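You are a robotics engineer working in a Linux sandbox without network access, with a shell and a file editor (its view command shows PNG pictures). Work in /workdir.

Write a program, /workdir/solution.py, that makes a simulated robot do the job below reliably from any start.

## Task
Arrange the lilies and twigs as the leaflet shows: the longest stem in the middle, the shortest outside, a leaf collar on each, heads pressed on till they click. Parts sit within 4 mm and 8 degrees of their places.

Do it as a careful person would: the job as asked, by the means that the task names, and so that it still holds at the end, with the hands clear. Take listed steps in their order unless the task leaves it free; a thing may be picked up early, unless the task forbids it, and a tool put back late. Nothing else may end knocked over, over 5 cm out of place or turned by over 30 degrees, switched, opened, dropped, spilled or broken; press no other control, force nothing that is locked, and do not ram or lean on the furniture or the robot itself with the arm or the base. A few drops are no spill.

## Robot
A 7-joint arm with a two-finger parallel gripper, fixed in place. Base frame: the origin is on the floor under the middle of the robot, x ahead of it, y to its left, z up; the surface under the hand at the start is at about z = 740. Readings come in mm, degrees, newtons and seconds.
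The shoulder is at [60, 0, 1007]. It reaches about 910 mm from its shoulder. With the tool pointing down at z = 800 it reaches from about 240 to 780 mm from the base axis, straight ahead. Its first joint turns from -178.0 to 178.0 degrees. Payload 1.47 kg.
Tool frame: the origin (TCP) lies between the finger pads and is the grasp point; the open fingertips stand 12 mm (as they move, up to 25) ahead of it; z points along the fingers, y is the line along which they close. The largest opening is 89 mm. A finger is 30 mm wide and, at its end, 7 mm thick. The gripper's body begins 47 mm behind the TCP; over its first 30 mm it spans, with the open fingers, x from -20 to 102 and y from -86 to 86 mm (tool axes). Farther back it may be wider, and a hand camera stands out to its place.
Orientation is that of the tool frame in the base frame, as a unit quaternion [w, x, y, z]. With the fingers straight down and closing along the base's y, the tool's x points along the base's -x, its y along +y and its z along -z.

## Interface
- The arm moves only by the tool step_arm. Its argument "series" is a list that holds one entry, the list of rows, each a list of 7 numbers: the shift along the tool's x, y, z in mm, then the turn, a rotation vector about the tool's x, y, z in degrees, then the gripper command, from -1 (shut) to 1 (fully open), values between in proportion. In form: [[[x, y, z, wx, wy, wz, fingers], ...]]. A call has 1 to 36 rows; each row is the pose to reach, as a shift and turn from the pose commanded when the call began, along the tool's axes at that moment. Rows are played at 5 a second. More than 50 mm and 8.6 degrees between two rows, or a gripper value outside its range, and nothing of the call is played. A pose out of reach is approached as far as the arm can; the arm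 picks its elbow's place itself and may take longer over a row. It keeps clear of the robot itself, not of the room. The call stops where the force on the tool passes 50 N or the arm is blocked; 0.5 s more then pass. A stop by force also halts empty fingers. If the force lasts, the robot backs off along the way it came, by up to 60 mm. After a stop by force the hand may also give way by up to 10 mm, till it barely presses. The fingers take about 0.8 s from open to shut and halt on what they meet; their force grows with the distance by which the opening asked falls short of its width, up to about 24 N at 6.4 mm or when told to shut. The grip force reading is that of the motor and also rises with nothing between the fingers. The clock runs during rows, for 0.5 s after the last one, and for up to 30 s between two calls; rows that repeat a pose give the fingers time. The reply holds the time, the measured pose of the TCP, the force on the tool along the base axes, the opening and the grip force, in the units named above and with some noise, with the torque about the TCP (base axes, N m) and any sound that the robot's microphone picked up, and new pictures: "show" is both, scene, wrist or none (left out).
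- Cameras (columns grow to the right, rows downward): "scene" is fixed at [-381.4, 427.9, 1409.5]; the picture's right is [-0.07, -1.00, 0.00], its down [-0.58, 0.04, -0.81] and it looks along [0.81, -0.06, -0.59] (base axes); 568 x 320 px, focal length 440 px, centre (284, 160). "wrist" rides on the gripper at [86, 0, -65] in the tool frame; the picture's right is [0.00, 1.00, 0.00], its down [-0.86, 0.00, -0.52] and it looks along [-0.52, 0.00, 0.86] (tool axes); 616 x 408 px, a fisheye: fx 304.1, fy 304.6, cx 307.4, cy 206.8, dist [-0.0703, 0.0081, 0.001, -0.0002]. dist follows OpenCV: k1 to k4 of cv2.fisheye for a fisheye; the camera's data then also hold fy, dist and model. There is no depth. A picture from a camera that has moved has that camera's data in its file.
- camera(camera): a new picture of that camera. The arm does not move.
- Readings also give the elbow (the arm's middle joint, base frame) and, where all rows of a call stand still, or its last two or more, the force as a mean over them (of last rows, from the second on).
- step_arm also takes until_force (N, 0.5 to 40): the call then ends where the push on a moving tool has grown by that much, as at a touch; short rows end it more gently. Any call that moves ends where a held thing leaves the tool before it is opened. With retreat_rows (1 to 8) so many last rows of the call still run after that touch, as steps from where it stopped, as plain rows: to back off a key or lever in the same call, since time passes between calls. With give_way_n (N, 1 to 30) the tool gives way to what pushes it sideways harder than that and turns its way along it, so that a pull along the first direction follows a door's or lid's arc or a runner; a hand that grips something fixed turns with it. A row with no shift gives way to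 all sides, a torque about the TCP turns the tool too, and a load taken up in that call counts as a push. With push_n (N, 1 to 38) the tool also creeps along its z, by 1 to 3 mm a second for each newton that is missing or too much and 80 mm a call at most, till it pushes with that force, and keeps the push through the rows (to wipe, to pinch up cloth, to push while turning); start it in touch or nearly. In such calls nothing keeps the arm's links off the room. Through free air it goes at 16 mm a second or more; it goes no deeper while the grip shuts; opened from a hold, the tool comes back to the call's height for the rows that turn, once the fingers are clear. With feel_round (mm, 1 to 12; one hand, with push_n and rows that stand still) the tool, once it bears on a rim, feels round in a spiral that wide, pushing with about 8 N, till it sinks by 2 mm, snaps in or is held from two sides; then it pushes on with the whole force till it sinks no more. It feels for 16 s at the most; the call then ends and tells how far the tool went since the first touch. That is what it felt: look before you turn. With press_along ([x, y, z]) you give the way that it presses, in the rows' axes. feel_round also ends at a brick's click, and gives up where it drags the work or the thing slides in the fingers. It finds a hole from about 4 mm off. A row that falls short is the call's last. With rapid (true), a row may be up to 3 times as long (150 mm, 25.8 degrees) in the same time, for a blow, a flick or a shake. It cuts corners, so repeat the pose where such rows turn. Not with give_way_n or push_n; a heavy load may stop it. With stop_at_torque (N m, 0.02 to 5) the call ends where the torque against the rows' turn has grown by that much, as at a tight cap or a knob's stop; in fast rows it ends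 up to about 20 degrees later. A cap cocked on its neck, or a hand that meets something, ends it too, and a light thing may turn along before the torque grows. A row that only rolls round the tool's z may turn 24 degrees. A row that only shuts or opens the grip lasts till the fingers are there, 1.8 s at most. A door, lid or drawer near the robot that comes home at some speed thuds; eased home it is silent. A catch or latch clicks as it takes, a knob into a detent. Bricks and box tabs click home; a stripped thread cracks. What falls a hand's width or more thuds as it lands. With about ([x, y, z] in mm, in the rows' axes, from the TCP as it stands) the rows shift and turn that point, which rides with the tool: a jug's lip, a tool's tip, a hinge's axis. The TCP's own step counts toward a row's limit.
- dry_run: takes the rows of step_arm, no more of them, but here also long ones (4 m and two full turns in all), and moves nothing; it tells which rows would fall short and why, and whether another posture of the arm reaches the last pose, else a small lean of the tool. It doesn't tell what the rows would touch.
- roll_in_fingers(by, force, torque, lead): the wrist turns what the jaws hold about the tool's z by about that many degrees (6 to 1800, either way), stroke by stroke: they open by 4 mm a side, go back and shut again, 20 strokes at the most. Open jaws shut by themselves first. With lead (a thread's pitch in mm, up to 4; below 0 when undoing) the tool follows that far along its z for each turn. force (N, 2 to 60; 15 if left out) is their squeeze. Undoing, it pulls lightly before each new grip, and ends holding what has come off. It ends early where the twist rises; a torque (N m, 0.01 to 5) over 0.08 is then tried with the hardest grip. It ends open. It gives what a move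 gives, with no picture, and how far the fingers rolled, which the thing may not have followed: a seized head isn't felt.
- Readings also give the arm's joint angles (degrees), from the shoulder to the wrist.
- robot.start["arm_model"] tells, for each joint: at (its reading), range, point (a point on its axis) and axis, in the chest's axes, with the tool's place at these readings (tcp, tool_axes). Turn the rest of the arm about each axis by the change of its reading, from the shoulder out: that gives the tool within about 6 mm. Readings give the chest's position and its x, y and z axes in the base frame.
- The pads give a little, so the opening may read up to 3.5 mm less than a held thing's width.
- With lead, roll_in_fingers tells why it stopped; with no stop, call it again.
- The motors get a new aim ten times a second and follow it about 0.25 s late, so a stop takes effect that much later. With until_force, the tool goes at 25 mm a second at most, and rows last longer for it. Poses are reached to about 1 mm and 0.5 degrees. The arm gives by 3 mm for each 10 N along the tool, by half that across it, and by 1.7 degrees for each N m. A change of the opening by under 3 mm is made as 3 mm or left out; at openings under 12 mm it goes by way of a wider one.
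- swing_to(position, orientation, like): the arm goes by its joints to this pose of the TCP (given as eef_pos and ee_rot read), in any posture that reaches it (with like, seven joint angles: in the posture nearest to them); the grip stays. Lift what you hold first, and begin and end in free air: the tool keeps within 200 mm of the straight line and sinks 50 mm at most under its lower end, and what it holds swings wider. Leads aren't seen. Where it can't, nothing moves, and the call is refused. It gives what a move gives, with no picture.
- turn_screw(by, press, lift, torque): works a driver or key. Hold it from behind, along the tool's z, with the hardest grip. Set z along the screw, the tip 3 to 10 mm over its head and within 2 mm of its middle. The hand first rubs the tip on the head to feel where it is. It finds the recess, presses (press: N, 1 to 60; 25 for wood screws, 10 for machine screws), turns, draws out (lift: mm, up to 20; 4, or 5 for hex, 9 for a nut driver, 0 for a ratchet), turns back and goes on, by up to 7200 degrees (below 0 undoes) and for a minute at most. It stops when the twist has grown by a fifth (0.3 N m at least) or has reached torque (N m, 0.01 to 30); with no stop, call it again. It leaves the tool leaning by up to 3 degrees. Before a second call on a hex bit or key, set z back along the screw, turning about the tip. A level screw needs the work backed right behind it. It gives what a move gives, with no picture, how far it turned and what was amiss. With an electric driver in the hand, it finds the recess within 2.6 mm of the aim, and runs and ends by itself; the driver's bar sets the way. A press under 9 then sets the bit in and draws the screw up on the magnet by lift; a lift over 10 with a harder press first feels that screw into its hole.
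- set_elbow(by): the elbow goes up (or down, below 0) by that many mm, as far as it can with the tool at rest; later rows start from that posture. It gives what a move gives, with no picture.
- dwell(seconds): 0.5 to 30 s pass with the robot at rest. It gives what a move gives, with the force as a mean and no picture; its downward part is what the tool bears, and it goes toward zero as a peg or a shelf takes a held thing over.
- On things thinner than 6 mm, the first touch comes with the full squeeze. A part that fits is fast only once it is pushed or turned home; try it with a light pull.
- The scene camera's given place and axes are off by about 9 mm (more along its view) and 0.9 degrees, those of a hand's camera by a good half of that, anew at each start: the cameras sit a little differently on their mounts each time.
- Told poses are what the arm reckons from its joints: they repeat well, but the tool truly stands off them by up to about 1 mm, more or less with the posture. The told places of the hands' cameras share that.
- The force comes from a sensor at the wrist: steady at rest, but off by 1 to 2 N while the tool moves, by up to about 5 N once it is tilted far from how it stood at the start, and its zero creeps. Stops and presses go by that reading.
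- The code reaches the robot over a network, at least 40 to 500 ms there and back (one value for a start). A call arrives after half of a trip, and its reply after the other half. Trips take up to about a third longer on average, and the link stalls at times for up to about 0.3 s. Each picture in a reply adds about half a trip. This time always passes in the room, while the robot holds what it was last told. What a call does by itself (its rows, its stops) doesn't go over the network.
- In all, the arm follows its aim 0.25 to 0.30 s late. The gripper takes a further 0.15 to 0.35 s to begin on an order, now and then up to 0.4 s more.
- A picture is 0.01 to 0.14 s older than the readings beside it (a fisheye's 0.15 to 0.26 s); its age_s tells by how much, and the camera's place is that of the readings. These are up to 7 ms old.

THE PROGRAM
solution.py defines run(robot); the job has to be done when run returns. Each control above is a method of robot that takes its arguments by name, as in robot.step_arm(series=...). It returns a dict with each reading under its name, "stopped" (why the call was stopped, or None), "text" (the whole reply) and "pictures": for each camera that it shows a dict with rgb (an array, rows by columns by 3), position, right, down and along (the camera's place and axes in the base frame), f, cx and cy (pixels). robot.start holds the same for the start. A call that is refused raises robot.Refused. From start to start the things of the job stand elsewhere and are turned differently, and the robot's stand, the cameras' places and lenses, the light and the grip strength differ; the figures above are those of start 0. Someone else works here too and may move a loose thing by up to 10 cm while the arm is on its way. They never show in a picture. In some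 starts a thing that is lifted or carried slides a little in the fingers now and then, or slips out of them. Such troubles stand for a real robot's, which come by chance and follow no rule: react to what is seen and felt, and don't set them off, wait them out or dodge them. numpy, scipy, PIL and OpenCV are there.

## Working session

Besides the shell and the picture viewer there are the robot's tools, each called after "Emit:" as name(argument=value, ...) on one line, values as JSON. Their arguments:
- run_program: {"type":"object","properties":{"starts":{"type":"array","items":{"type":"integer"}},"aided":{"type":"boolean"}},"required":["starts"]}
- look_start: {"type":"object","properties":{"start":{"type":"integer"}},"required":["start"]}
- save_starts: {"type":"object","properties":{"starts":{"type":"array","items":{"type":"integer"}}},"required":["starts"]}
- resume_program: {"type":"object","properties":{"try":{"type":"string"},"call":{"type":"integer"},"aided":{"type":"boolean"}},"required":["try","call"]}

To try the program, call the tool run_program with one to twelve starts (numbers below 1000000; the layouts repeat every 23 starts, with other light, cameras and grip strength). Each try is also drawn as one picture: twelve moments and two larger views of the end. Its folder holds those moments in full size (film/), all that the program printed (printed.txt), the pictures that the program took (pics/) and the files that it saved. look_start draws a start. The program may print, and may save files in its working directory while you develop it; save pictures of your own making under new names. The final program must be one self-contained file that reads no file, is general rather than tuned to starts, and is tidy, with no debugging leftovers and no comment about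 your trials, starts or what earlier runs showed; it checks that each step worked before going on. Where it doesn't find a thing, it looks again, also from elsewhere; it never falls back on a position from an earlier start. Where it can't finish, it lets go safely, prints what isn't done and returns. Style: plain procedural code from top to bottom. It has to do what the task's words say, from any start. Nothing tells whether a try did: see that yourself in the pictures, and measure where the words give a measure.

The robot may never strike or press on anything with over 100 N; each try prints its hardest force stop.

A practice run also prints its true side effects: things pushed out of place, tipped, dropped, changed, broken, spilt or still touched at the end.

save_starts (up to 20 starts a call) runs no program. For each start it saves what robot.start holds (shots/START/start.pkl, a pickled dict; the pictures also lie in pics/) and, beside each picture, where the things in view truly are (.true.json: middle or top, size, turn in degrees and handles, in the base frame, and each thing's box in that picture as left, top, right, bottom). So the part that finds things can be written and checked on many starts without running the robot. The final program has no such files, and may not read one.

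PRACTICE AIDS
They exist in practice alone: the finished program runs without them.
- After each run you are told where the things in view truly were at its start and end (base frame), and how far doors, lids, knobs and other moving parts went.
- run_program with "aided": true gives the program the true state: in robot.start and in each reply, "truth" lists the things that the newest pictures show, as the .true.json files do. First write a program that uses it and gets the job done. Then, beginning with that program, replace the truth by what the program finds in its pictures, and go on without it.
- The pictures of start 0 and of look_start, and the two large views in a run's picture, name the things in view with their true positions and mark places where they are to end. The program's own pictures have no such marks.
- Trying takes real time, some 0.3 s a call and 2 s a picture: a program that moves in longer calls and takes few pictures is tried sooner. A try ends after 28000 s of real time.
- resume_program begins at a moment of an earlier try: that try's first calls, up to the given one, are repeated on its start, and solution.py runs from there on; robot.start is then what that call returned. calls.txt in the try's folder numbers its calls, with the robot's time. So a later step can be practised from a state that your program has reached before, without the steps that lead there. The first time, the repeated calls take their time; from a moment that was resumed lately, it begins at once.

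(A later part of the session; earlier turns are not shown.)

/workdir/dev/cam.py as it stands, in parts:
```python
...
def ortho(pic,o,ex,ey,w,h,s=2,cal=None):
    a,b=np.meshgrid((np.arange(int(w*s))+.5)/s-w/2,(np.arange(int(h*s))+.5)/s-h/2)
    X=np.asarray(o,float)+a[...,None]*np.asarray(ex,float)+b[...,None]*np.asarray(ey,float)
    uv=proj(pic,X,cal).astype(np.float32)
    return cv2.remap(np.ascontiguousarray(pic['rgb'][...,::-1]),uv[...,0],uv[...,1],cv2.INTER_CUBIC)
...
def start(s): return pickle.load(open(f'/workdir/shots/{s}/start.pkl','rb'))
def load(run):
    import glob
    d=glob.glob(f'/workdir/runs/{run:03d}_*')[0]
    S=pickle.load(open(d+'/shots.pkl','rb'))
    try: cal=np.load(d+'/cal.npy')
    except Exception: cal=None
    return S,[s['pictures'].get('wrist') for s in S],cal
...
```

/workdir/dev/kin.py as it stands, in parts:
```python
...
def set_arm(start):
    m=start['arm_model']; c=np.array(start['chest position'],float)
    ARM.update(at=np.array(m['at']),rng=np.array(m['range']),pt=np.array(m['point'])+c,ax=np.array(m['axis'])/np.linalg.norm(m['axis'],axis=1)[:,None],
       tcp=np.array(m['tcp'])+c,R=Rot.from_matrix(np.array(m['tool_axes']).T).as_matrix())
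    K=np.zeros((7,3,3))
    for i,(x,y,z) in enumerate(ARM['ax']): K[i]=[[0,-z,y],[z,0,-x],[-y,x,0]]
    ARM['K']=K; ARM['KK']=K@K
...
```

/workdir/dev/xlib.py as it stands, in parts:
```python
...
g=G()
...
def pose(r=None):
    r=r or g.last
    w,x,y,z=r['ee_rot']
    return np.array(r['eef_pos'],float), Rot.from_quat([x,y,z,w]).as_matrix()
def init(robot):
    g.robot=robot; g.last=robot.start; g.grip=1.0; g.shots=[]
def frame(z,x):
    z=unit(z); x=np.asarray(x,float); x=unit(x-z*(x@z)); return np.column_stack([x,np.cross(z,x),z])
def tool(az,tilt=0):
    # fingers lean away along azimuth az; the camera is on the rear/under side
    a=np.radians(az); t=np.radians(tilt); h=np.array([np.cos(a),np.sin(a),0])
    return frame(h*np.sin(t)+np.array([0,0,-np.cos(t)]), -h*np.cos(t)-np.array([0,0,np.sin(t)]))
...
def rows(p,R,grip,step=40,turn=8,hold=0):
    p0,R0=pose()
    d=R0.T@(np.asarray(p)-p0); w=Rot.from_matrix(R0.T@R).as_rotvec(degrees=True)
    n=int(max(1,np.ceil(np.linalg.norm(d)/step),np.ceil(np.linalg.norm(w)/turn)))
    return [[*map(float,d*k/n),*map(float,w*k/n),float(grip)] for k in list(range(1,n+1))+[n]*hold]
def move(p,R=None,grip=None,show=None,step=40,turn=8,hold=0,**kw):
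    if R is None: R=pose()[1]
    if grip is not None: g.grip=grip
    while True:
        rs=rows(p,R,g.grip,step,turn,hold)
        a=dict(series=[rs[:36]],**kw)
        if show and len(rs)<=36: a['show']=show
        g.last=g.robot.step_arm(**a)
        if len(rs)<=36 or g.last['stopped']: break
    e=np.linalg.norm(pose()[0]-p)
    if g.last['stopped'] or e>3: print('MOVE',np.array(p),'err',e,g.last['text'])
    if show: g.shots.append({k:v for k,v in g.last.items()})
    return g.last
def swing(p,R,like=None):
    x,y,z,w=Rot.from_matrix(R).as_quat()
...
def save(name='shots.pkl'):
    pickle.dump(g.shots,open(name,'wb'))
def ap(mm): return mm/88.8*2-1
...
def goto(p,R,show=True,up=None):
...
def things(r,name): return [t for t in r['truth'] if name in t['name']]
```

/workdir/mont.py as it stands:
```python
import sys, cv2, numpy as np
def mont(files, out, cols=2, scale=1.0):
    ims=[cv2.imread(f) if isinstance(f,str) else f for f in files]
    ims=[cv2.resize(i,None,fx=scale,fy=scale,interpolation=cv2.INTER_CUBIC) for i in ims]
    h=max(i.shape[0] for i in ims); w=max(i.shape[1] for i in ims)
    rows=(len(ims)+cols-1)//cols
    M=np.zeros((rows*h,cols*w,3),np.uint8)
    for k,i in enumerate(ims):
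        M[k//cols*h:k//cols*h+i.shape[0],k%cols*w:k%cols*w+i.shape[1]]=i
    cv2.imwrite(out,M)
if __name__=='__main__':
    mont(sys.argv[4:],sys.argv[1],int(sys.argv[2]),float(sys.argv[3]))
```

View /workdir/v/a.png

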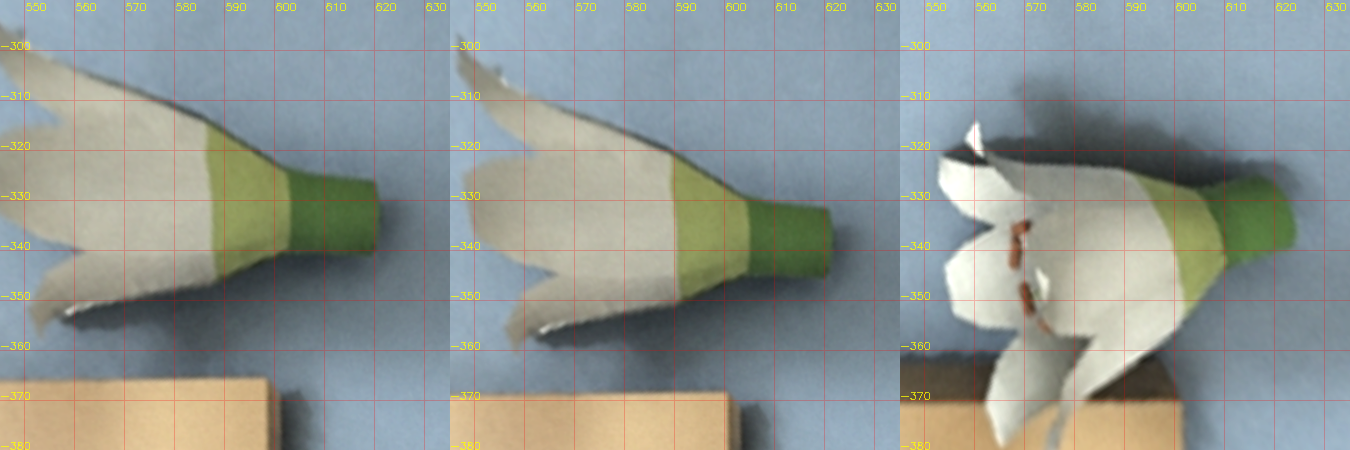

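```bash
cd /workdir; cat >> dev/xlib.py <<'E'
def hv(a): a=np.radians(a); return np.array([np.cos(a),np.sin(a),0])
Z=np.array([0,0,1.])
def log(tag):
    r=g.last; extra=[l for l in r['text'].split('\n') if l.split(':')[0] not in ('t','eef_pos','ee_rot','force','mean force','torque','finger_gap','grasp_force','joint angles','elbow','chest position','chest axes') and 'joints allow' not in l]
    print(tag,'t',r['t'],np.array(r['eef_pos']),'F',r.get('mean force',r['force']),'T',r['torque'],'gap',r['finger_gap'],r['grasp_force'],r['stopped'],extra)
def grip(mm,show=None):
    move(pose()[0],grip=ap(mm),hold=6,show=show); log('grip')
def tr(name,near=None):
    for t in things(g.last,name):
        if near is None or np.hypot(*(np.array(t['centre'][:2])-near[:2]))<60: print('   truth',t['name'],t['centre'],t['yaw'],t['tilt'],t['foot_top_z'])
def descend(p,R,steps,fmax=15):
    for d in steps:
        move(p-Z*d,R,hold=2); log('down %.1f'%d)
        if g.last['force'][2]>fmax: break
E
cat > dev/e3.py <<'E'
def run(robot):
    init(robot); set_arm(robot.start)
    sock=np.array([364,-133,805.5])-hv(21)*22
    R=tool(200,0)
    goto([395,204,1000],R,False); grip(30); move([395,204,886],R,hold=1); grip(0,'wrist')
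    for d in (2,6,15,30,60): move([395,204,886+d],R,hold=2); log('up')
    move([395,204,1000],R); move(sock+Z*(140+20),R,hold=2,show='wrist'); tr('long')
    descend(sock+Z*140,R,[0,3,6,10,15,20,24,26,28,30,32,34,36,38,40,42],20)
    move(pose()[0],show='wrist'); tr('long')
    grip(30); move(pose()[0]+Z*60,hold=2,show='wrist'); tr('long')
    # collar
    R=tool(203,0)
    move([599,-147,950],R); move([599,-147,800],R,hold=2,show='wrist');move([599,-147,766],R,hold=1); grip(0,'wrist')
    move([599,-147,1000],R,hold=2,show='wrist'); tr('collar',pose()[0])
    R=tool(191,0)
    move(sock+Z*160,R,hold=2,show='wrist'); tr('long');tr('collar',pose()[0])
    save()
E
cat dev/kin.py dev/xlib.py dev/e3.py > solution.py
```

```text
(no output)
```

Emit:
run_program(starts=[5], aided=true)

```text
start 5: the program ran to its end; ended at 61 s after 32 calls; force stops 0; side effects: lily leaves4 is still touched; picture: runs/006_start5/film.png
truly, at the start (base frame, mm): wooden flower stand middle [364.0, -133.0, 773.0], turned -69.0 degrees; short green stem middle [356.0, 280.0, 796.0], turned -108.0 degrees; green leaf collar middle [445.0, -648.0, 755.0], turned -84.0 degrees; medium green stem middle [413.0, 262.0, 808.0], turned -108.0 degrees; green leaf collar middle [569.0, -228.0, 755.0], turned 89.0 degrees; long green stem middle [395.0, 204.0, 821.0], turned -108.0 degrees; green leaf collar middle [298.0, -465.0, 755.0], turned 41.0 degrees; medium green stem middle [319.0, 165.0, 808.0], turned -108.0 degrees; green leaf collar middle [644.0, -493.0, 755.0], turned -22.0 degrees; short green stem middle [337.0, 223.0, 796.0], turned -108.0 degrees; green leaf collar middle [599.0, -147.0, 755.0], turned 23.0 degrees; brown willow twig middle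 [480.0, 223.0, 852.0], turned -108.0 degrees; brown willow twig middle [453.0, 137.0, 852.0], turned -108.0 degrees; brown willow twig middle [556.0, 199.0, 852.0], turned -108.0 degrees; brown willow twig middle [529.0, 113.0, 852.0], turned -108.0 degrees; white lily head middle [590.0, -335.0, 756.0], turned -58.0 degrees
truly, at the end (base frame, mm): wooden flower stand middle [364.0, -133.0, 773.0], turned -69.0 degrees; short green stem middle [356.0, 280.0, 796.0], turned -108.0 degrees; green leaf collar middle [445.0, -648.0, 755.0], turned -84.0 degrees; medium green stem middle [413.0, 262.0, 808.0], turned -108.0 degrees; green leaf collar middle [569.0, -228.0, 755.0], turned 89.0 degrees; long green stem middle [343.0, -141.0, 853.0], turned -107.0 degrees; green leaf collar middle [298.0, -465.0, 755.0], turned 41.0 degrees; medium green stem middle [319.0, 165.0, 808.0], turned -108.0 degrees; green leaf collar middle [644.0, -493.0, 755.0], turned -22.0 degrees; short green stem middle [337.0, 223.0, 796.0], turned -108.0 degrees; green leaf collar middle [343.0, -142.0, 954.0], turned 11.0 degrees; brown willow twig middle [481.0, 221.0, 852.0], turned -108.0 degrees; brown willow twig middle [453.0, 137.0, 852.0], turned -108.0 degrees; brown willow twig middle [556.0, 199.0, 852.0], turned -108.0 degrees; brown willow twig middle [529.0, 113.0, 852.0], turned -108.0 degrees; white lily head middle [590.0, -335.0, 756.0], turned -58.0 degrees
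]
down 28.0 t 36.1 [ 343.8 -140.9  918. ] F [-0.37, -0.16, 1.49] T [0.01, 0.0, 0.0] gap 6.1 27.2 None []
down 30.0 t 37.5 [ 344.1 -141.   918. ] F [-0.89, 0.1, 6.52] T [0.02, 0.11, 0.01] gap 6.1 27.4 None []
MOVE [ 343.46 -140.88  913.5 ] err 4.448263557843875 t: 38.9
eef_pos: [344.6, -140.9, 917.8]
ee_rot: [0.001, 0.985, 0.174, 0.0]
force: [-1.1, 1.0, 13.6]
mean force: [-1.61, 1.09, 13.81]
torque: [0.15, 0.14, 0.0]
finger_gap: 6.1
grasp_force: 26.6
joint angles: [10.3, -32.5, -34.5, 150.2, -20.9, 59.2, -28.8]
elbow: [-53.9, -51.1, 1276.9]
joints allow a turn about the tool's z of: [270.0, -180.0]
chest position: [-0.3, -0.0, 1006.9]
chest axes: [[1.0, 0.0, 0.0002], [0.0, 1.0, -0.0001], [-0.0002, 0.0001, 1.0]]
down 32.0 t 38.9 [ 344.6 -140.9  917.8] F [-1.61, 1.09, 13.81] T [0.15, 0.14, 0.0] gap 6.1 26.6 None []
MOVE [ 343.46 -140.88  911.5 ] err 5.343293766432449 t: 40.3
eef_pos: [345.0, -141.3, 916.6]
ee_rot: [0.001, 0.985, 0.175, 0.005]
force: [-0.9, 2.1, 22.9]
mean force: [-1.14, 2.05, 23.01]
torque: [0.26, 0.06, 0.01]
finger_gap: 6.1
grasp_force: 26.9
joint angles: [10.1, -32.7, -34.7, 150.6, -20.9, 58.5, -29.0]
elbow: [-54.9, -50.9, 1277.0]
joints allow a turn about the tool's z of: [270.0, -180.0]
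chest position: [-0.4, -0.0, 1006.9]
chest axes: [[1.0, 0.0, 0.0003], [0.0, 1.0, -0.0002], [-0.0003, 0.0002, 1.0]]
down 34.0 t 40.3 [ 345.  -141.3  916.6] F [-1.14, 2.05, 23.01] T [0.26, 0.06, 0.01] gap 6.1 26.9 None []
   truth long green stem [344.0, -141.0, 853.0] -107.0 1 [778.0, 928.0]
grip t 44.9 [ 345.4 -141.7  916.8] F [-0.24, 0.14, 0.04] T [-0.01, -0.02, 0.0] gap 30.1 0.0 None []
MOVE [ 345.4 -141.7  976.8] err 12.857682528356323 t: 46.5
eef_pos: [342.4, -140.1, 964.4]
ee_rot: [0.001, 0.985, 0.175, 0.0]
force: [0.0, 0.0, -0.1]
mean force: [-0.28, 0.09, 0.22]
torque: [0.0, 0.01, 0.0]
finger_gap: 30.1
grasp_force: 0.1
joint angles: [9.8, -36.1, -31.1, 144.9, -19.3, 68.3, -28.8]
elbow: [-70.1, -50.1, 1270.0]
joints allow a turn about the tool's z of: [290.0, -200.0]
chest position: [-0.1, -0.1, 1006.9]
chest axes: [[1.0, 0.0, 0.0], [0.0, 1.0, 0.0], [0.0, 0.0, 1.0]]
   truth long green stem [343.0, -141.0, 853.0] -107.0 0 [778.0, 928.0]
grip t 55.0 [ 600.1 -146.4  766.2] F [-0.16, -0.13, -0.02] T [0.01, -0.02, 0.01] gap 14.1 27.6 None []
   truth green leaf collar [597.0, -147.0, 989.0] 23.0 0 [974.0, 1005.0]
   truth long green stem [343.0, -141.0, 853.0] -107.0 0 [778.0, 928.0]
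   truth green leaf collar [343.0, -142.0, 954.0] 11.0 1 [938.0, 969.0]
```

```bash
cd /workdir; python3 - <<'E'
s=open('dev/xlib.py').read()
s=s.replace("g.robot=robot; g.last=robot.start; g.grip=1.0; g.shots=[]","g.robot=robot; g.last=robot.start; g.grip=1.0; g.shots=[]; g.cmd=pose()")
s=s.replace("    p0,R0=pose()\n    d=R0.T","    p0,R0=g.cmd\n    d=R0.T")
s=s.replace("if R is None: R=pose()[1]","if R is None: R=g.cmd[1]")
s=s.replace("        if len(rs)<=36 or g.last['stopped']: break","""        r=rs[:36][-1]; g.cmd=(g.cmd[0]+g.cmd[1]@r[:3],g.cmd[1]@Rot.from_rotvec(r[3:6],degrees=True).as_matrix())
        if g.last['stopped']: g.cmd=pose()
        if len(rs)<=36 or g.last['stopped']: break""")
s=s.replace("if g.last['stopped'] or e>3: print('MOVE',np.array(p),'err',e,g.last['text'])","if g.last['stopped'] or e>8: print('MOVE',np.array(p),'err',e,g.last['stopped'])")
s=s.replace("    return g.last\ndef snap","    g.cmd=pose()\n    return g.last\ndef snap")
s=s.replace("move(pose()[0],grip=ap(mm)","move(g.cmd[0],grip=ap(mm)")
open('dev/xlib.py','w').write(s)
E
cat > dev/e4.py <<'E'
def run(robot):
    init(robot); set_arm(start0); g.grip=-1
    p,R=pose(); print(p)
    top=np.array([p[0],p[1]+.7,928+26.5])
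    move(top+Z*4,hold=3,show='wrist'); log('hover')
    for ax in (0,1):
        for d in (-3,-2.5,-2,-1.5,-1,-.5,0,.5,1,1.5,2,2.5,3):
            o=np.zeros(3); o[ax]=d
            move(top+o+Z*2,hold=0); a=pose()[0]-top
            move(top+o-Z*4,step=1.5,hold=2); log('ax %d d %.1f at %s'%(ax,d,a))
            move(top+o+Z*2)
    move(top+Z*4,hold=3,show='wrist'); tr('long'); tr('collar',p)
    save()
E
python3 - <<'E'
import pickle
s=pickle.load(open('/workdir/shots/5/start.pkl','rb'))
open('/workdir/dev/s5.py','w').write('start0='+repr({k:s[k] for k in ('arm_model','chest position')})+'\n')
E
cat dev/kin.py dev/xlib.py dev/s5.py dev/e4.py > solution.py
```

```text
(no output)
```

Emit:
resume_program(try="006_start5", call=32, aided=true)

```text
start 5: the program ran to its end; ended at 176 s after 80 calls; force stops 0; side effects: lily leaves4 is still touched; picture: runs/007_start5/film.png
truly, at the start (base frame, mm): wooden flower stand middle [364.0, -133.0, 773.0], turned -69.0 degrees; short green stem middle [356.0, 280.0, 796.0], turned -108.0 degrees; green leaf collar middle [445.0, -648.0, 755.0], turned -84.0 degrees; medium green stem middle [413.0, 262.0, 808.0], turned -108.0 degrees; green leaf collar middle [569.0, -228.0, 755.0], turned 89.0 degrees; long green stem middle [395.0, 204.0, 821.0], turned -108.0 degrees; green leaf collar middle [298.0, -465.0, 755.0], turned 41.0 degrees; medium green stem middle [319.0, 165.0, 808.0], turned -108.0 degrees; green leaf collar middle [644.0, -493.0, 755.0], turned -22.0 degrees; short green stem middle [337.0, 223.0, 796.0], turned -108.0 degrees; green leaf collar middle [599.0, -147.0, 755.0], turned 23.0 degrees; brown willow twig middle [480.0, 223.0, 852.0], turned -108.0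 degrees; brown willow twig middle [453.0, 137.0, 852.0], turned -108.0 degrees; brown willow twig middle [556.0, 199.0, 852.0], turned -108.0 degrees; brown willow twig middle [529.0, 113.0, 852.0], turned -108.0 degrees; white lily head middle [590.0, -335.0, 756.0], turned -58.0 degrees
truly, at the end (base frame, mm): wooden flower stand middle [364.0, -133.0, 773.0], turned -69.0 degrees; short green stem middle [356.0, 280.0, 796.0], turned -108.0 degrees; green leaf collar middle [445.0, -648.0, 755.0], turned -84.0 degrees; green leaf collar middle [569.0, -228.0, 755.0], turned 89.0 degrees; long green stem middle [343.0, -141.0, 853.0], turned -107.0 degrees; green leaf collar middle [298.0, -465.0, 755.0], turned 41.0 degrees; medium green stem middle [319.0, 165.0, 808.0], turned -108.0 degrees; green leaf collar middle [644.0, -493.0, 755.0], turned -22.0 degrees; short green stem middle [337.0, 223.0, 796.0], turned -108.0 degrees; green leaf collar middle [343.0, -141.0, 949.0], turned 11.0 degrees; brown willow twig middle [481.0, 221.0, 852.0], turned -108.0 degrees; brown willow twig middle [453.0, 137.0, 852.0], turned -108.0 degrees; brown willow twig middle [556.0, 199.0, 852.0], turned -108.0 degrees; brown willow twig middle [529.0, 113.0, 852.0], turned -108.0 degrees; white lily head middle [590.0, -335.0, 756.0], turned -58.0 degrees; yellow lily head middle [382.0, -436.0, 767.0], turned 53.0 degrees
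0.02, -0.02, 0.01] gap 14.1 27.6 None []
ax 0 d 1.0 at [0.5 0.  2. ] t 100.0 [ 345.  -141.3  951.1] F [-0.14, -0.1, -0.12] T [-0.01, -0.02, 0.01] gap 14.1 28.2 None []
ax 0 d 1.5 at [ 0.7 -0.3  2.6] t 104.2 [ 345.8 -141.1  950.9] F [-0.13, -0.12, -0.12] T [0.01, -0.02, 0.01] gap 14.1 27.5 None []
ax 0 d 2.0 at [1.6 0.  2.9] t 108.5 [ 346.4 -141.2  951. ] F [-0.32, -0.1, -0.06] T [0.01, -0.06, 0.01] gap 14.1 28.1 None []
ax 0 d 2.5 at [ 2.1 -0.1  2.5] t 112.9 [ 346.7 -141.1  951.1] F [-0.1, -0.14, -0.23] T [0.01, -0.02, 0.01] gap 14.1 27.8 None []
ax 0 d 3.0 at [2.4 0.1 2.8] t 117.2 [ 346.6 -141.   951.3] F [-0.13, -0.07, -0.06] T [0.0, -0.02, 0.01] gap 14.1 28.0 None []
ax 1 d -3.0 at [-0.1 -3.3  2.9] t 121.5 [ 345.  -144.5  954. ] F [-0.01, -0.07, 5.13] T [0.04, -0.03, 0.01] gap 14.1 27.4 None []
ax 1 d -2.5 at [ 0.1 -2.8  2.5] t 125.8 [ 344.5 -143.7  951. ] F [-0.31, -0.16, -0.22] T [0.01, -0.05, 0.01] gap 14.1 27.8 None []
ax 1 d -2.0 at [ 0.3 -2.6  2.8] t 130.1 [ 344.3 -143.4  951.4] F [-0.13, -0.27, 0.0] T [0.04, -0.01, 0.01] gap 14.1 28.3 None []
ax 1 d -1.5 at [ 0.4 -2.2  2.5] t 134.3 [ 344.9 -142.6  951.1] F [-0.06, 0.02, -0.23] T [0.0, -0.02, 0.01] gap 14.1 28.0 None []
ax 1 d -1.0 at [ 0.3 -0.9  2.9] t 138.6 [ 344.3 -141.9  951.2] F [-0.11, -0.09, -0.16] T [0.02, -0.02, 0.01] gap 14.1 27.8 None []
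ax 1 d -0.5 at [-0.2 -0.9  2.9] t 142.9 [ 344.5 -141.7  951. ] F [0.0, -0.2, -0.07] T [0.04, -0.01, 0.01] gap 14.1 28.1 None []
ax 1 d 0.0 at [ 0.6 -0.7  2.5] t 147.1 [ 344.2 -141.4  950.9] F [-0.09, -0.26, -0.19] T [0.03, -0.01, 0.01] gap 14.1 28.1 None []
ax 1 d 0.5 at [ 0.1 -0.1  2.3] t 151.4 [ 344.4 -140.5  951.2] F [-0.11, -0.22, -0.09] T [0.03, -0.02, 0.01] gap 14.1 28.3 None []
ax 1 d 1.0 at [0.3 0.4 2.3] t 155.6 [ 344.1 -140.   951.2] F [-0.05, -0.16, -0.1] T [0.02, -0.01, 0.01] gap 14.1 28.3 None []
ax 1 d 1.5 at [-0.1  0.9  2.4] t 160.0 [ 343.6 -139.1  951.3] F [-0.06, -0.15, -0.11] T [0.01, -0.03, 0.01] gap 14.1 28.1 None []
ax 1 d 2.0 at [-0.2  1.8  2.2] t 164.2 [ 344.2 -139.1  950.7] F [-0.12, -0.18, -0.1] T [0.02, -0.02, 0.01] gap 14.1 28.0 None []
ax 1 d 2.5 at [0.1 1.8 2.6] t 168.5 [ 344.3 -138.7  950.9] F [-0.13, -0.15, -0.14] T [0.02, -0.03, 0.01] gap 14.1 27.5 None []
ax 1 d 3.0 at [0.  2.5 2.7] t 172.8 [ 344.1 -138.3  951.1] F [-0.05, -0.18, -0.24] T [0.02, -0.02, 0.01] gap 14.1 28.1 None []
   truth long green stem [343.0, -141.0, 853.0] -107.0 0 [778.0, 928.0]
   truth green leaf collar [343.0, -141.0, 949.0] 11.0 1 [933.0, 965.0]
```

```bash
cd /workdir; cut -c1-110 runs/007_start5/printed.txt | head -11; ls runs/007_start5/pics; python3 - <<'E'
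import cv2,glob,numpy as np
f=sorted(glob.glob('/workdir/runs/006_start5/pics/*wrist.png')); print([x[-13:-10] for x in f])
f2=sorted(glob.glob('/workdir/runs/007_start5/pics/*wrist.png'))
ims=[cv2.resize(cv2.imread(x)[100:408,200:420],None,fx=1.6,fy=1.6,interpolation=cv2.INTER_CUBIC) for x in [f[1],f[2],f[6],f[7],f2[-1]]]
cv2.imwrite('/workdir/v/a.png',np.clip(np.hstack(ims)*1.4,0,255))
E
```

```text
[ 344.  -141.8  964.2]
hover t 62.1 [ 343.8 -141.2  959. ] F [0.04, 0.05, -0.05] T [0.0, 0.0, 0.0] gap 14.1 27.8 None []
ax 0 d -3.0 at [-2.4  0.2  2.3] t 65.6 [ 342.1 -141.8  953.8] F [0.09, -0.07, 5.28] T [0.03, -0.01, 0.0] gap 1
ax 0 d -2.5 at [-2.6 -0.4  2.7] t 69.9 [ 341.7 -141.3  951. ] F [-0.16, -0.07, -0.18] T [0.0, -0.01, 0.01] gap
ax 0 d -2.0 at [-2.5 -0.2  2.2] t 74.2 [ 341.7 -141.3  950.9] F [-0.1, -0.07, -0.03] T [0.01, -0.01, 0.01] gap
ax 0 d -1.5 at [-2.4 -0.1  2.1] t 78.5 [ 342.5 -141.2  951.4] F [0.05, -0.08, -0.08] T [0.0, 0.0, 0.01] gap 14
ax 0 d -1.0 at [-1.8 -0.1  2.7] t 82.8 [ 343.  -140.9  951. ] F [-0.1, 0.0, -0.09] T [-0.01, -0.03, 0.01] gap 
ax 0 d -0.5 at [-1.   0.   2.1] t 87.1 [ 343.8 -141.2  950.8] F [-0.17, -0.18, -0.1] T [0.01, -0.03, 0.01] gap
ax 0 d 0.0 at [-0.5 -0.1  2.3] t 91.3 [ 344.  -141.3  951.2] F [-0.18, -0.12, 0.04] T [0.03, -0.02, 0.01] gap 
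ax 0 d 0.5 at [-0.1  0.   2.4] t 95.7 [ 344.4 -141.2  950.9] F [-0.03, -0.12, -0.25] T [0.02, -0.02, 0.01] gap
ax 0 d 1.0 at [0.5 0.  2. ] t 100.0 [ 345.  -141.3  951.1] F [-0.14, -0.1, -0.12] T [-0.01, -0.02, 0.01] gap 1
043_wrist.json
043_wrist.png
044_wrist.json
044_wrist.png
140_wrist.json
140_wrist.png
['000', '005', '014', '030', '033', '036', '039', '040', '042'][ WARN:0@0.256] global loadsave.cpp:1063 imwrite_ Unsupported depth image for selected encoder is fallbacked to CV_8U.
```

View /workdir/v/a.png

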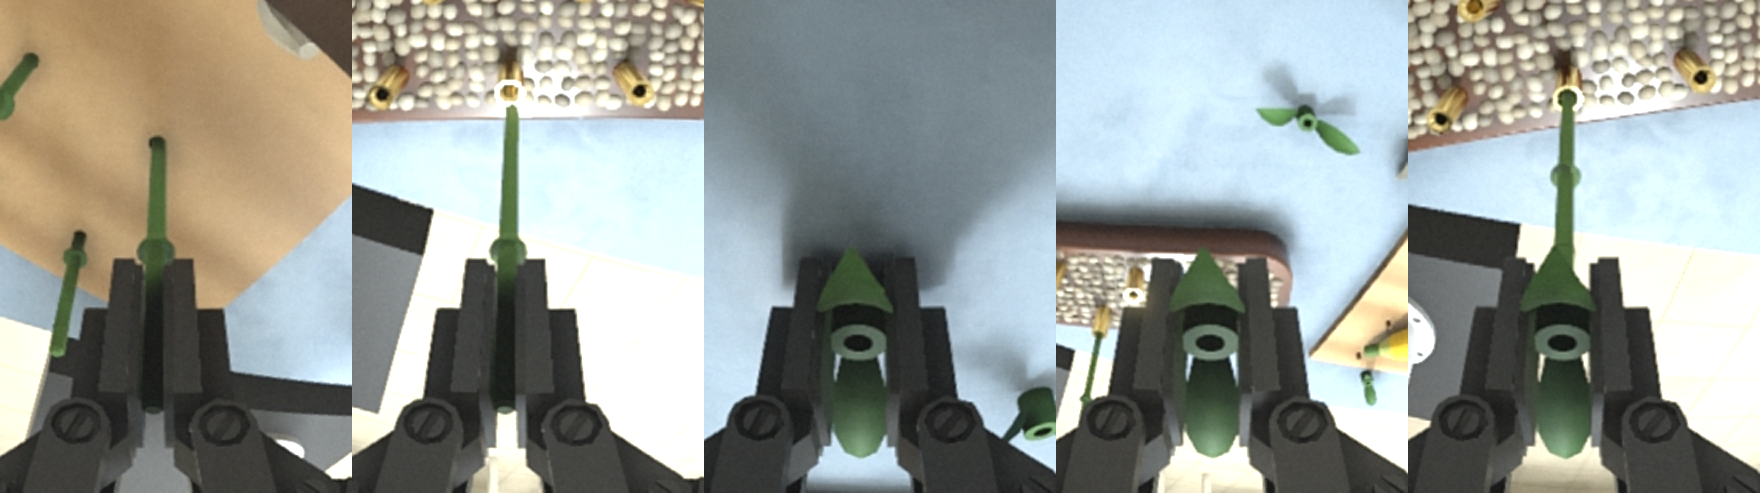

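```bash
cd /workdir; cat >> dev/xlib.py <<'E'
def head_tool(m,a,u,phi,side,he=15.5,wc=7.0):
    c,s=np.cos(np.radians(phi)),np.sin(np.radians(phi))
    z=-a*c+u*s; e=-a*s-u*c
    corner=m+a*(he-wc*c/s)+u*wc
    return corner+15*e-24.3*z, frame(z,e*side)
E
cat > dev/e5.py <<'E'
def run(robot):
    init(robot); set_arm(start0); g.grip=-1
    p,R=pose(); print(p)
    top=np.array([p[0],p[1]+.7,928+26.5])
    descend(top,R,[0,10,30,45,50,52,54,56],4); tr('collar',p)
    grip(24); move(top+Z*40,hold=1,show='wrist'); tr('collar',p); tr('long')
    el=np.radians(17); a=hv(182)*np.cos(el)+Z*np.sin(el); u=hv(182)*np.sin(el)-Z*np.cos(el)
    m=np.array([620.4,-333.7,746.4])
    p,R=head_tool(m,a,u,45,1)
    move(top+Z*100)
    g.grip=ap(28)
    goto(p-R[:,2]*120+Z*80,R)
    move(p-R[:,2]*40,hold=2,show='wrist'); move(p,step=15,hold=2,show='wrist'); log('at'); tr('head',m)
    grip(0,'wrist'); tr('head',m)
    move(p+Z*30,hold=2,show='wrist');tr('head',m)
    move(p+Z*280,hold=2,show='wrist');tr('head',m)
    top=np.array([343.3,-141,928.])
    p,R=head_tool(top,Z,hv(81),45,1)
    goto(p+Z*80,R); tr('head',top)
    move(p+Z*8,hold=2,show='both'); tr('head',top)
    descend(p,R,[0,2,4,6,8,10,12,14,16,18,20,22,24,26],25)
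    move(g.cmd[0],show='wrist'); tr('head',top); tr('long'); tr('collar',top)
    move(pose()[0]); grip(24); move(g.cmd[0]-R[:,2]*50,hold=2,show='both'); tr('head',top); tr('long'); tr('collar',top)
    save()
E
cat dev/kin.py dev/xlib.py dev/s5.py dev/e5.py > solution.py
```

```text
(no output)
```

Emit:
resume_program(try="006_start5", call=32, aided=true)

```text
start 5: the program ran to its end; ended at 127 s after 39 calls; force stops 0; side effects: none; picture: runs/008_start5/film.png
truly, at the start (base frame, mm): wooden flower stand middle [364.0, -133.0, 773.0], turned -69.0 degrees; short green stem middle [356.0, 280.0, 796.0], turned -108.0 degrees; green leaf collar middle [445.0, -648.0, 755.0], turned -84.0 degrees; medium green stem middle [413.0, 262.0, 808.0], turned -108.0 degrees; green leaf collar middle [569.0, -228.0, 755.0], turned 89.0 degrees; long green stem middle [395.0, 204.0, 821.0], turned -108.0 degrees; green leaf collar middle [298.0, -465.0, 755.0], turned 41.0 degrees; medium green stem middle [319.0, 165.0, 808.0], turned -108.0 degrees; green leaf collar middle [644.0, -493.0, 755.0], turned -22.0 degrees; short green stem middle [337.0, 223.0, 796.0], turned -108.0 degrees; green leaf collar middle [599.0, -147.0, 755.0], turned 23.0 degrees; brown willow twig middle [480.0, 223.0, 852.0], turned -108.0 degrees; brown willow twig middle [453.0, 137.0, 852.0], turned -108.0 degrees; brown willow twig middle [556.0, 199.0, 852.0], turned -108.0 degrees; brown willow twig middle [529.0, 113.0, 852.0], turned -108.0 degrees; white lily head middle [590.0, -335.0, 756.0], turned -58.0 degrees
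truly, at the end (base frame, mm): wooden flower stand middle [364.0, -133.0, 773.0], turned -69.0 degrees; short green stem middle [356.0, 280.0, 796.0], turned -108.0 degrees; green leaf collar middle [445.0, -648.0, 755.0], turned -84.0 degrees; green leaf collar middle [569.0, -228.0, 755.0], turned 89.0 degrees; long green stem middle [345.0, -143.0, 853.0], turned -102.0 degrees; medium green stem middle [319.0, 165.0, 808.0], turned -108.0 degrees; green leaf collar middle [644.0, -493.0, 755.0], turned -22.0 degrees; short green stem middle [337.0, 223.0, 796.0], turned -108.0 degrees; green leaf collar middle [345.0, -145.0, 891.0], turned 12.0 degrees; brown willow twig middle [481.0, 221.0, 852.0], turned -108.0 degrees; brown willow twig middle [453.0, 137.0, 852.0], turned -108.0 degrees; brown willow twig middle [556.0, 199.0, 852.0], turned -108.0 degrees; brown willow twig middle [529.0, 113.0, 852.0], turned -108.0 degrees; white lily head middle [347.0, -147.0, 947.0], turned -122.0 degrees; white lily head middle [517.0, -629.0, 760.0], turned 165.0 degrees; yellow lily head middle [354.0, -620.0, 761.0], turned 30.0 degrees
8.2  -9.1 -24.  122.2  28.4  98.3  44.1] t 96.2 None
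   truth white lily head [343.0, -140.0, 1041.0] -127.0 0 [1009.0, 1072.0]
   truth white lily head [344.0, -141.0, 968.0] -127.0 1 [936.0, 1000.0]
down 0.0 t 101.1 [ 340.9 -162.2  942.8] F [-0.59, -0.5, 0.12] T [0.02, -0.08, -0.07] gap 13.6 27.8 None []
down 2.0 t 102.5 [ 340.6 -162.   940.4] F [-0.56, -0.48, 0.18] T [0.02, -0.06, -0.05] gap 13.6 27.4 None []
down 4.0 t 104.0 [ 340.6 -162.3  938.6] F [-0.66, -0.49, 0.2] T [0.03, -0.07, -0.05] gap 13.6 27.8 None []
down 6.0 t 105.4 [ 340.8 -161.8  936.4] F [-0.65, -0.47, 0.17] T [0.02, -0.07, -0.05] gap 13.6 28.1 None []
down 8.0 t 106.8 [ 340.7 -162.   935.2] F [-0.77, -0.47, 0.21] T [0.02, -0.08, -0.06] gap 13.6 28.3 None []
down 10.0 t 108.2 [ 340.6 -162.   933. ] F [-0.64, -0.47, 0.24] T [0.02, -0.07, -0.05] gap 13.6 27.8 None []
down 12.0 t 109.7 [ 340.8 -162.1  931.1] F [-0.78, -0.36, 1.29] T [0.05, -0.05, -0.04] gap 13.6 28.0 None []
down 14.0 t 111.1 [ 340.8 -162.4  930.7] F [-1.29, -0.34, 4.99] T [0.15, 0.0, -0.03] gap 13.6 28.3 None []
down 16.0 t 112.5 [ 341.1 -162.8  930.4] F [-1.48, -0.26, 9.74] T [0.24, -0.03, -0.06] gap 13.6 28.3 None []
down 18.0 t 113.9 [ 341.4 -163.2  930.1] F [-1.29, -0.09, 12.84] T [0.29, -0.06, -0.05] gap 13.6 27.9 None []
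down 20.0 t 115.3 [ 341.5 -163.7  929.1] F [-1.43, -0.1, 15.65] T [0.34, -0.03, -0.04] gap 13.6 28.4 None ['heard: snap']
MOVE [ 340.05 -161.53  921.08] err 8.66598343827692 None
down 22.0 t 116.8 [ 342.2 -164.   929.1] F [-2.05, -0.09, 19.5] T [0.45, 0.01, -0.05] gap 13.6 27.8 None []
MOVE [ 340.05 -161.53  919.08] err 9.441880821999556 None
down 24.0 t 118.3 [ 341.8 -164.4  927.9] F [-1.67, -0.42, 22.28] T [0.49, -0.04, -0.04] gap 13.1 27.8 None []
MOVE [ 340.05 -161.53  917.08] err 10.382053916745466 None
down 26.0 t 119.7 [ 342.4 -165.2  926.5] F [-1.65, -0.35, 23.33] T [0.53, -0.04, -0.05] gap 12.8 28.0 None []
MOVE [ 340.05 -161.53  917.08] err 10.347159643244117 None
   truth white lily head [346.0, -144.0, 947.0] -123.0 1 [915.0, 979.0]
   truth long green stem [345.0, -142.0, 852.0] -103.0 1 [777.0, 928.0]
   truth green leaf collar [346.0, -143.0, 891.0] 15.0 1 [875.0, 907.0]
grip t 124.6 [ 343.2 -165.2  927. ] F [-0.87, -0.17, 0.6] T [0.02, -0.06, -0.05] gap 24.0 0.1 None []
   truth white lily head [347.0, -147.0, 947.0] -122.0 3 [914.0, 980.0]
   truth long green stem [345.0, -143.0, 853.0] -102.0 3 [778.0, 928.0]
   truth green leaf collar [345.0, -145.0, 891.0] 12.0 3 [875.0, 908.0]
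```

```bash
cd /workdir; cut -c1-190 runs/008_start5/printed.txt; cat > dev/sheet.py <<'E'
import sys,pickle,glob,cv2,numpy as np
sys.path[:0]=['/workdir']
from mont import mont
d=glob.glob(f'/workdir/runs/{int(sys.argv[1]):03d}_*')[0]
S=pickle.load(open(d+'/shots.pkl','rb'))
ids=[int(x) for x in sys.argv[2:]] or range(len(S))
ims=[]
for k in ids:
    im=np.clip(S[k]['pictures']['wrist']['rgb'][60:,150:466,::-1]*1.3,0,255).astype(np.uint8).copy(); cv2.putText(im,str(k),(3,28),0,1,(0,0,255),2); ims.append(im)
mont(ims,'/workdir/v/a.png',5,1)
E
python3 dev/sheet.py 8
```

```text
[ 344.  -141.8  964.2]
down 0.0 t 62.0 [ 343.4 -141.1  955.3] F [0.08, 0.05, -0.13] T [-0.01, -0.01, 0.01] gap 14.1 27.8 None []
down 10.0 t 63.3 [ 344.  -141.3  944.7] F [0.05, 0.03, -0.06] T [-0.01, -0.02, 0.01] gap 14.1 27.7 None []
down 30.0 t 64.8 [ 344.  -140.8  924.7] F [0.05, -0.05, -0.33] T [0.03, 0.0, 0.0] gap 14.1 27.5 None []
down 45.0 t 66.2 [ 344.  -141.3  910.5] F [0.07, -0.13, -0.34] T [0.0, -0.02, 0.01] gap 14.1 28.1 None []
down 50.0 t 67.6 [ 344.2 -141.3  904.8] F [-0.03, -0.04, -0.18] T [0.0, 0.0, 0.01] gap 14.1 27.9 None []
down 52.0 t 69.0 [ 344.2 -141.3  903. ] F [-0.03, 0.07, -0.13] T [-0.01, -0.01, 0.01] gap 14.1 28.3 None []
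down 54.0 t 70.5 [ 344.6 -141.4  902.1] F [0.07, 0.06, 2.46] T [0.01, -0.01, 0.02] gap 14.1 27.8 None []
down 56.0 t 71.9 [ 345.1 -141.3  902. ] F [-0.18, 0.08, 6.27] T [0.03, 0.04, 0.01] gap 14.1 28.2 None []
   truth green leaf collar [344.0, -142.0, 891.0] 11.0 0 [876.0, 907.0]
grip t 75.0 [ 345.  -141.2  902.1] F [-0.07, -0.03, 0.27] T [0.0, -0.01, 0.01] gap 24.0 0.0 None []
   truth green leaf collar [343.0, -142.0, 891.0] 11.0 0 [876.0, 907.0]
   truth long green stem [343.0, -141.0, 853.0] -107.0 0 [778.0, 928.0]
goto [ 555.76 -335.96  956.64] want [-33.82  12.22  -5.   111.34  31.09  38.64 -62.02] got [-32.9  12.5  -6.1 111.   31.2  39.1 -62.2] t 80.0 None
at t 85.6 [ 612.9 -333.5  771.2] F [-0.2, -0.13, -0.15] T [0.0, -0.04, 0.01] gap 28.0 0.2 None []
   truth white lily head [590.0, -335.0, 756.0] -58.0 73 [712.0, 800.0]
grip t 88.6 [ 612.8 -333.5  771.2] F [-0.27, 0.02, -0.11] T [0.01, -0.04, 0.01] gap 13.6 27.7 None []
   truth white lily head [589.0, -335.0, 756.0] -59.0 73 [712.0, 800.0]
   truth white lily head [589.0, -335.0, 786.0] -59.0 73 [742.0, 830.0]
   truth white lily head [588.0, -335.0, 1036.0] -59.0 73 [992.0, 1080.0]
goto [ 340.05 -161.53 1023.08] want [-30.52  -9.02 -21.77 122.25  28.67  98.26  43.76] got [-28.2  -9.1 -24.  122.2  28.4  98.3  44.1] t 96.2 None
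   truth white lily head [343.0, -140.0, 1041.0] -127.0 0 [1009.0, 1072.0]
   truth white lily head [344.0, -141.0, 968.0] -127.0 1 [936.0, 1000.0]
down 0.0 t 101.1 [ 340.9 -162.2  942.8] F [-0.59, -0.5, 0.12] T [0.02, -0.08, -0.07] gap 13.6 27.8 None []
down 2.0 t 102.5 [ 340.6 -162.   940.4] F [-0.56, -0.48, 0.18] T [0.02, -0.06, -0.05] gap 13.6 27.4 None []
down 4.0 t 104.0 [ 340.6 -162.3  938.6] F [-0.66, -0.49, 0.2] T [0.03, -0.07, -0.05] gap 13.6 27.8 None []
down 6.0 t 105.4 [ 340.8 -161.8  936.4] F [-0.65, -0.47, 0.17] T [0.02, -0.07, -0.05] gap 13.6 28.1 None []
down 8.0 t 106.8 [ 340.7 -162.   935.2] F [-0.77, -0.47, 0.21] T [0.02, -0.08, -0.06] gap 13.6 28.3 None []
down 10.0 t 108.2 [ 340.6 -162.   933. ] F [-0.64, -0.47, 0.24] T [0.02, -0.07, -0.05] gap 13.6 27.8 None []
down 12.0 t 109.7 [ 340.8 -162.1  931.1] F [-0.78, -0.36, 1.29] T [0.05, -0.05, -0.04] gap 13.6 28.0 None []
down 14.0 t 111.1 [ 340.8 -162.4  930.7] F [-1.29, -0.34, 4.99] T [0.15, 0.0, -0.03] gap 13.6 28.3 None []
down 16.0 t 112.5 [ 341.1 -162.8  930.4] F [-1.48, -0.26, 9.74] T [0.24, -0.03, -0.06] gap 13.6 28.3 None []
down 18.0 t 113.9 [ 341.4 -163.2  930.1] F [-1.29, -0.09, 12.84] T [0.29, -0.06, -0.05] gap 13.6 27.9 None []
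down 20.0 t 115.3 [ 341.5 -163.7  929.1] F [-1.43, -0.1, 15.65] T [0.34, -0.03, -0.04] gap 13.6 28.4 None ['heard: snap']
MOVE [ 340.05 -161.53  921.08] err 8.66598343827692 None
down 22.0 t 116.8 [ 342.2 -164.   929.1] F [-2.05, -0.09, 19.5] T [0.45, 0.01, -0.05] gap 13.6 27.8 None []
MOVE [ 340.05 -161.53  919.08] err 9.441880821999556 None
down 24.0 t 118.3 [ 341.8 -164.4  927.9] F [-1.67, -0.42, 22.28] T [0.49, -0.04, -0.04] gap 13.1 27.8 None []
MOVE [ 340.05 -161.53  917.08] err 10.382053916745466 None
down 26.0 t 119.7 [ 342.4 -165.2  926.5] F [-1.65, -0.35, 23.33] T [0.53, -0.04, -0.05] gap 12.8 28.0 None []
MOVE [ 340.05 -161.53  917.08] err 10.347159643244117 None
   truth white lily head [346.0, -144.0, 947.0] -123.0 1 [915.0, 979.0]
   truth long green stem [345.0, -142.0, 852.0] -103.0 1 [777.0, 928.0]
   truth green leaf collar [346.0, -143.0, 891.0] 15.0 1 [875.0, 907.0]
grip t 124.6 [ 343.2 -165.2  927. ] F [-0.87, -0.17, 0.6] T [0.02, -0.06, -0.05] gap 24.0 0.1 None []
   truth white lily head [347.0, -147.0, 947.0] -122.0 3 [914.0, 980.0]
   truth long green stem [345.0, -143.0, 853.0] -102.0 3 [778.0, 928.0]
   truth green leaf collar [345.0, -145.0, 891.0] 12.0 3 [875.0, 908.0]
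```

View /workdir/v/a.png

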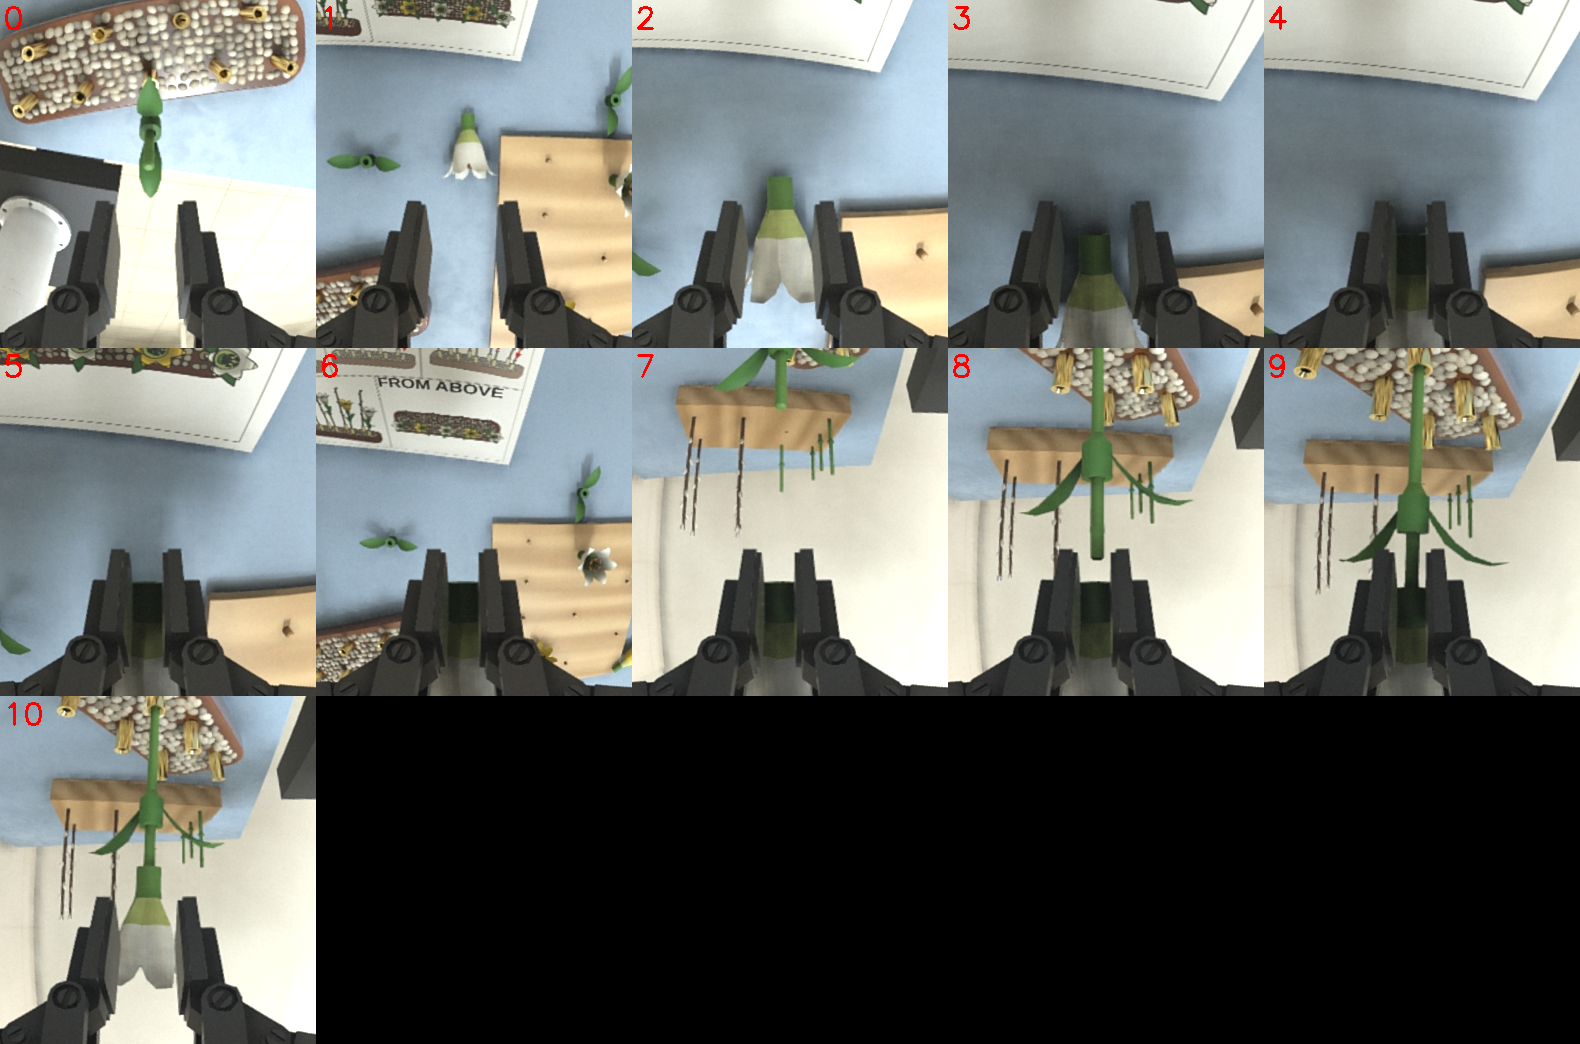

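```bash
cd /workdir; cat > /tmp/t.py <<'E'
import sys; sys.path[:0]=['/workdir/dev','/workdir']
from cam import *; from mont import mont
ims=[]
for s in range(23):
    st=start(s); out=[]
    for c in ('scene','wrist'):
        pic=st['pictures'][c]; im=cv2.GaussianBlur(pic['rgb'],(0,0),1).astype(float)+3
        u=np.log(im[...,0]/im[...,1]); v=np.log(im[...,2]/im[...,1])
        m=(v-u>.12)&(v>-.03)&(im[...,1]>50)
        out.append((np.median(u[m]),np.median(v[m]),np.median(im[...,1][m]),m.mean()))
    print(s,np.array(out).ravel())
    pic=st['pictures']['scene']
    ims.append(ortho(pic,[450,100,740],[0,-1,0],[-1,0,0],2200,1500,.14))
mont(ims,'v/a.png',6,1)
for run in (4,5):
    S,P,cal=load(run); o=[]
    for pic in P:
        im=cv2.GaussianBlur(pic['rgb'],(0,0),1).astype(float)+3
        u=np.log(im[...,0]/im[...,1]); v=np.log(im[...,2]/im[...,1]); m=(v-u>.12)&(v>-.03)&(im[...,1]>50)
        o.append((np.median(u[m]),np.median(v[m]),np.median(im[...,1][m])))
    print(run,np.min(o,0),np.max(o,0),np.std(o,0))
E
python3 /tmp/t.py
```

```text
0 [ -0.08   0.05 128.     0.2   -0.1    0.06 134.     0.27]
1 [ -0.09   0.07 140.     0.16  -0.07   0.08 127.     0.32]
2 [ -0.16   0.14 138.     0.21  -0.19   0.15 134.     0.27]
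3 [ -0.09   0.11 133.     0.34  -0.12   0.12 134.     0.34]
4 [ -0.1    0.07 136.     0.17  -0.1    0.07 202.     0.21]
5 [ -0.12   0.07 121.     0.27  -0.12   0.07 132.     0.37]
6 [ -0.07   0.07 150.     0.23  -0.06   0.06 140.     0.  ]
7 [ -0.13   0.11 124.     0.28  -0.13   0.12 128.     0.41]
8 [ -0.09   0.04 120.     0.22  -0.09   0.03 137.     0.05]
9 [ -0.12   0.08 152.     0.23  -0.09   0.08 146.     0.33]
10 [ -0.1    0.09 152.     0.27  -0.13   0.1  141.     0.36]
11 [ -0.12   0.14 150.     0.2   -0.13   0.13 125.     0.37]
12 [ -0.11   0.12 136.     0.23  -0.13   0.14 134.     0.43]
13 [ -0.12   0.02 141.     0.13    nan    nan    nan   0.  ]
14 [ -0.15   0.09 140.     0.3   -0.24   0.14 136.     0.37]
15 [ -0.08   0.07 110.     0.18  -0.08   0.05 135.     0.17]
16 [ -0.08   0.07 112.     0.23  -0.06   0.07  89.     0.  ]
17 [ -0.14   0.09 143.     0.23  -0.12   0.1  140.     0.31]
18 [ -0.13   0.08 150.     0.22  -0.13   0.06 151.     0.31]
19 [ -0.1    0.05 134.     0.23  -0.12   0.06 145.     0.36]
20 [ -0.16   0.09 124.     0.22  -0.11   0.07 116.     0.41]
21 [ -0.1    0.05 140.     0.23    nan    nan    nan   0.  ]
22 [ -0.07   0.1  123.     0.25  -0.13   0.11 150.     0.28]
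4 [ -0.08   0.07 119.  ] [ -0.07   0.08 150.  ] [0.   0.   7.01]
5 [ -0.13   0.05 106.  ] [ -0.11   0.08 160.  ] [ 0.    0.01 12.38]
numpy/_core/fromnumeric.py:3860: RuntimeWarning: Mean of empty slice.
  return _methods._mean(a, axis=axis, dtype=dtype,
numpy/_core/_methods.py:144: RuntimeWarning: invalid value encountered in scalar divide
  ret = ret.dtype.type(ret / rcount)
```

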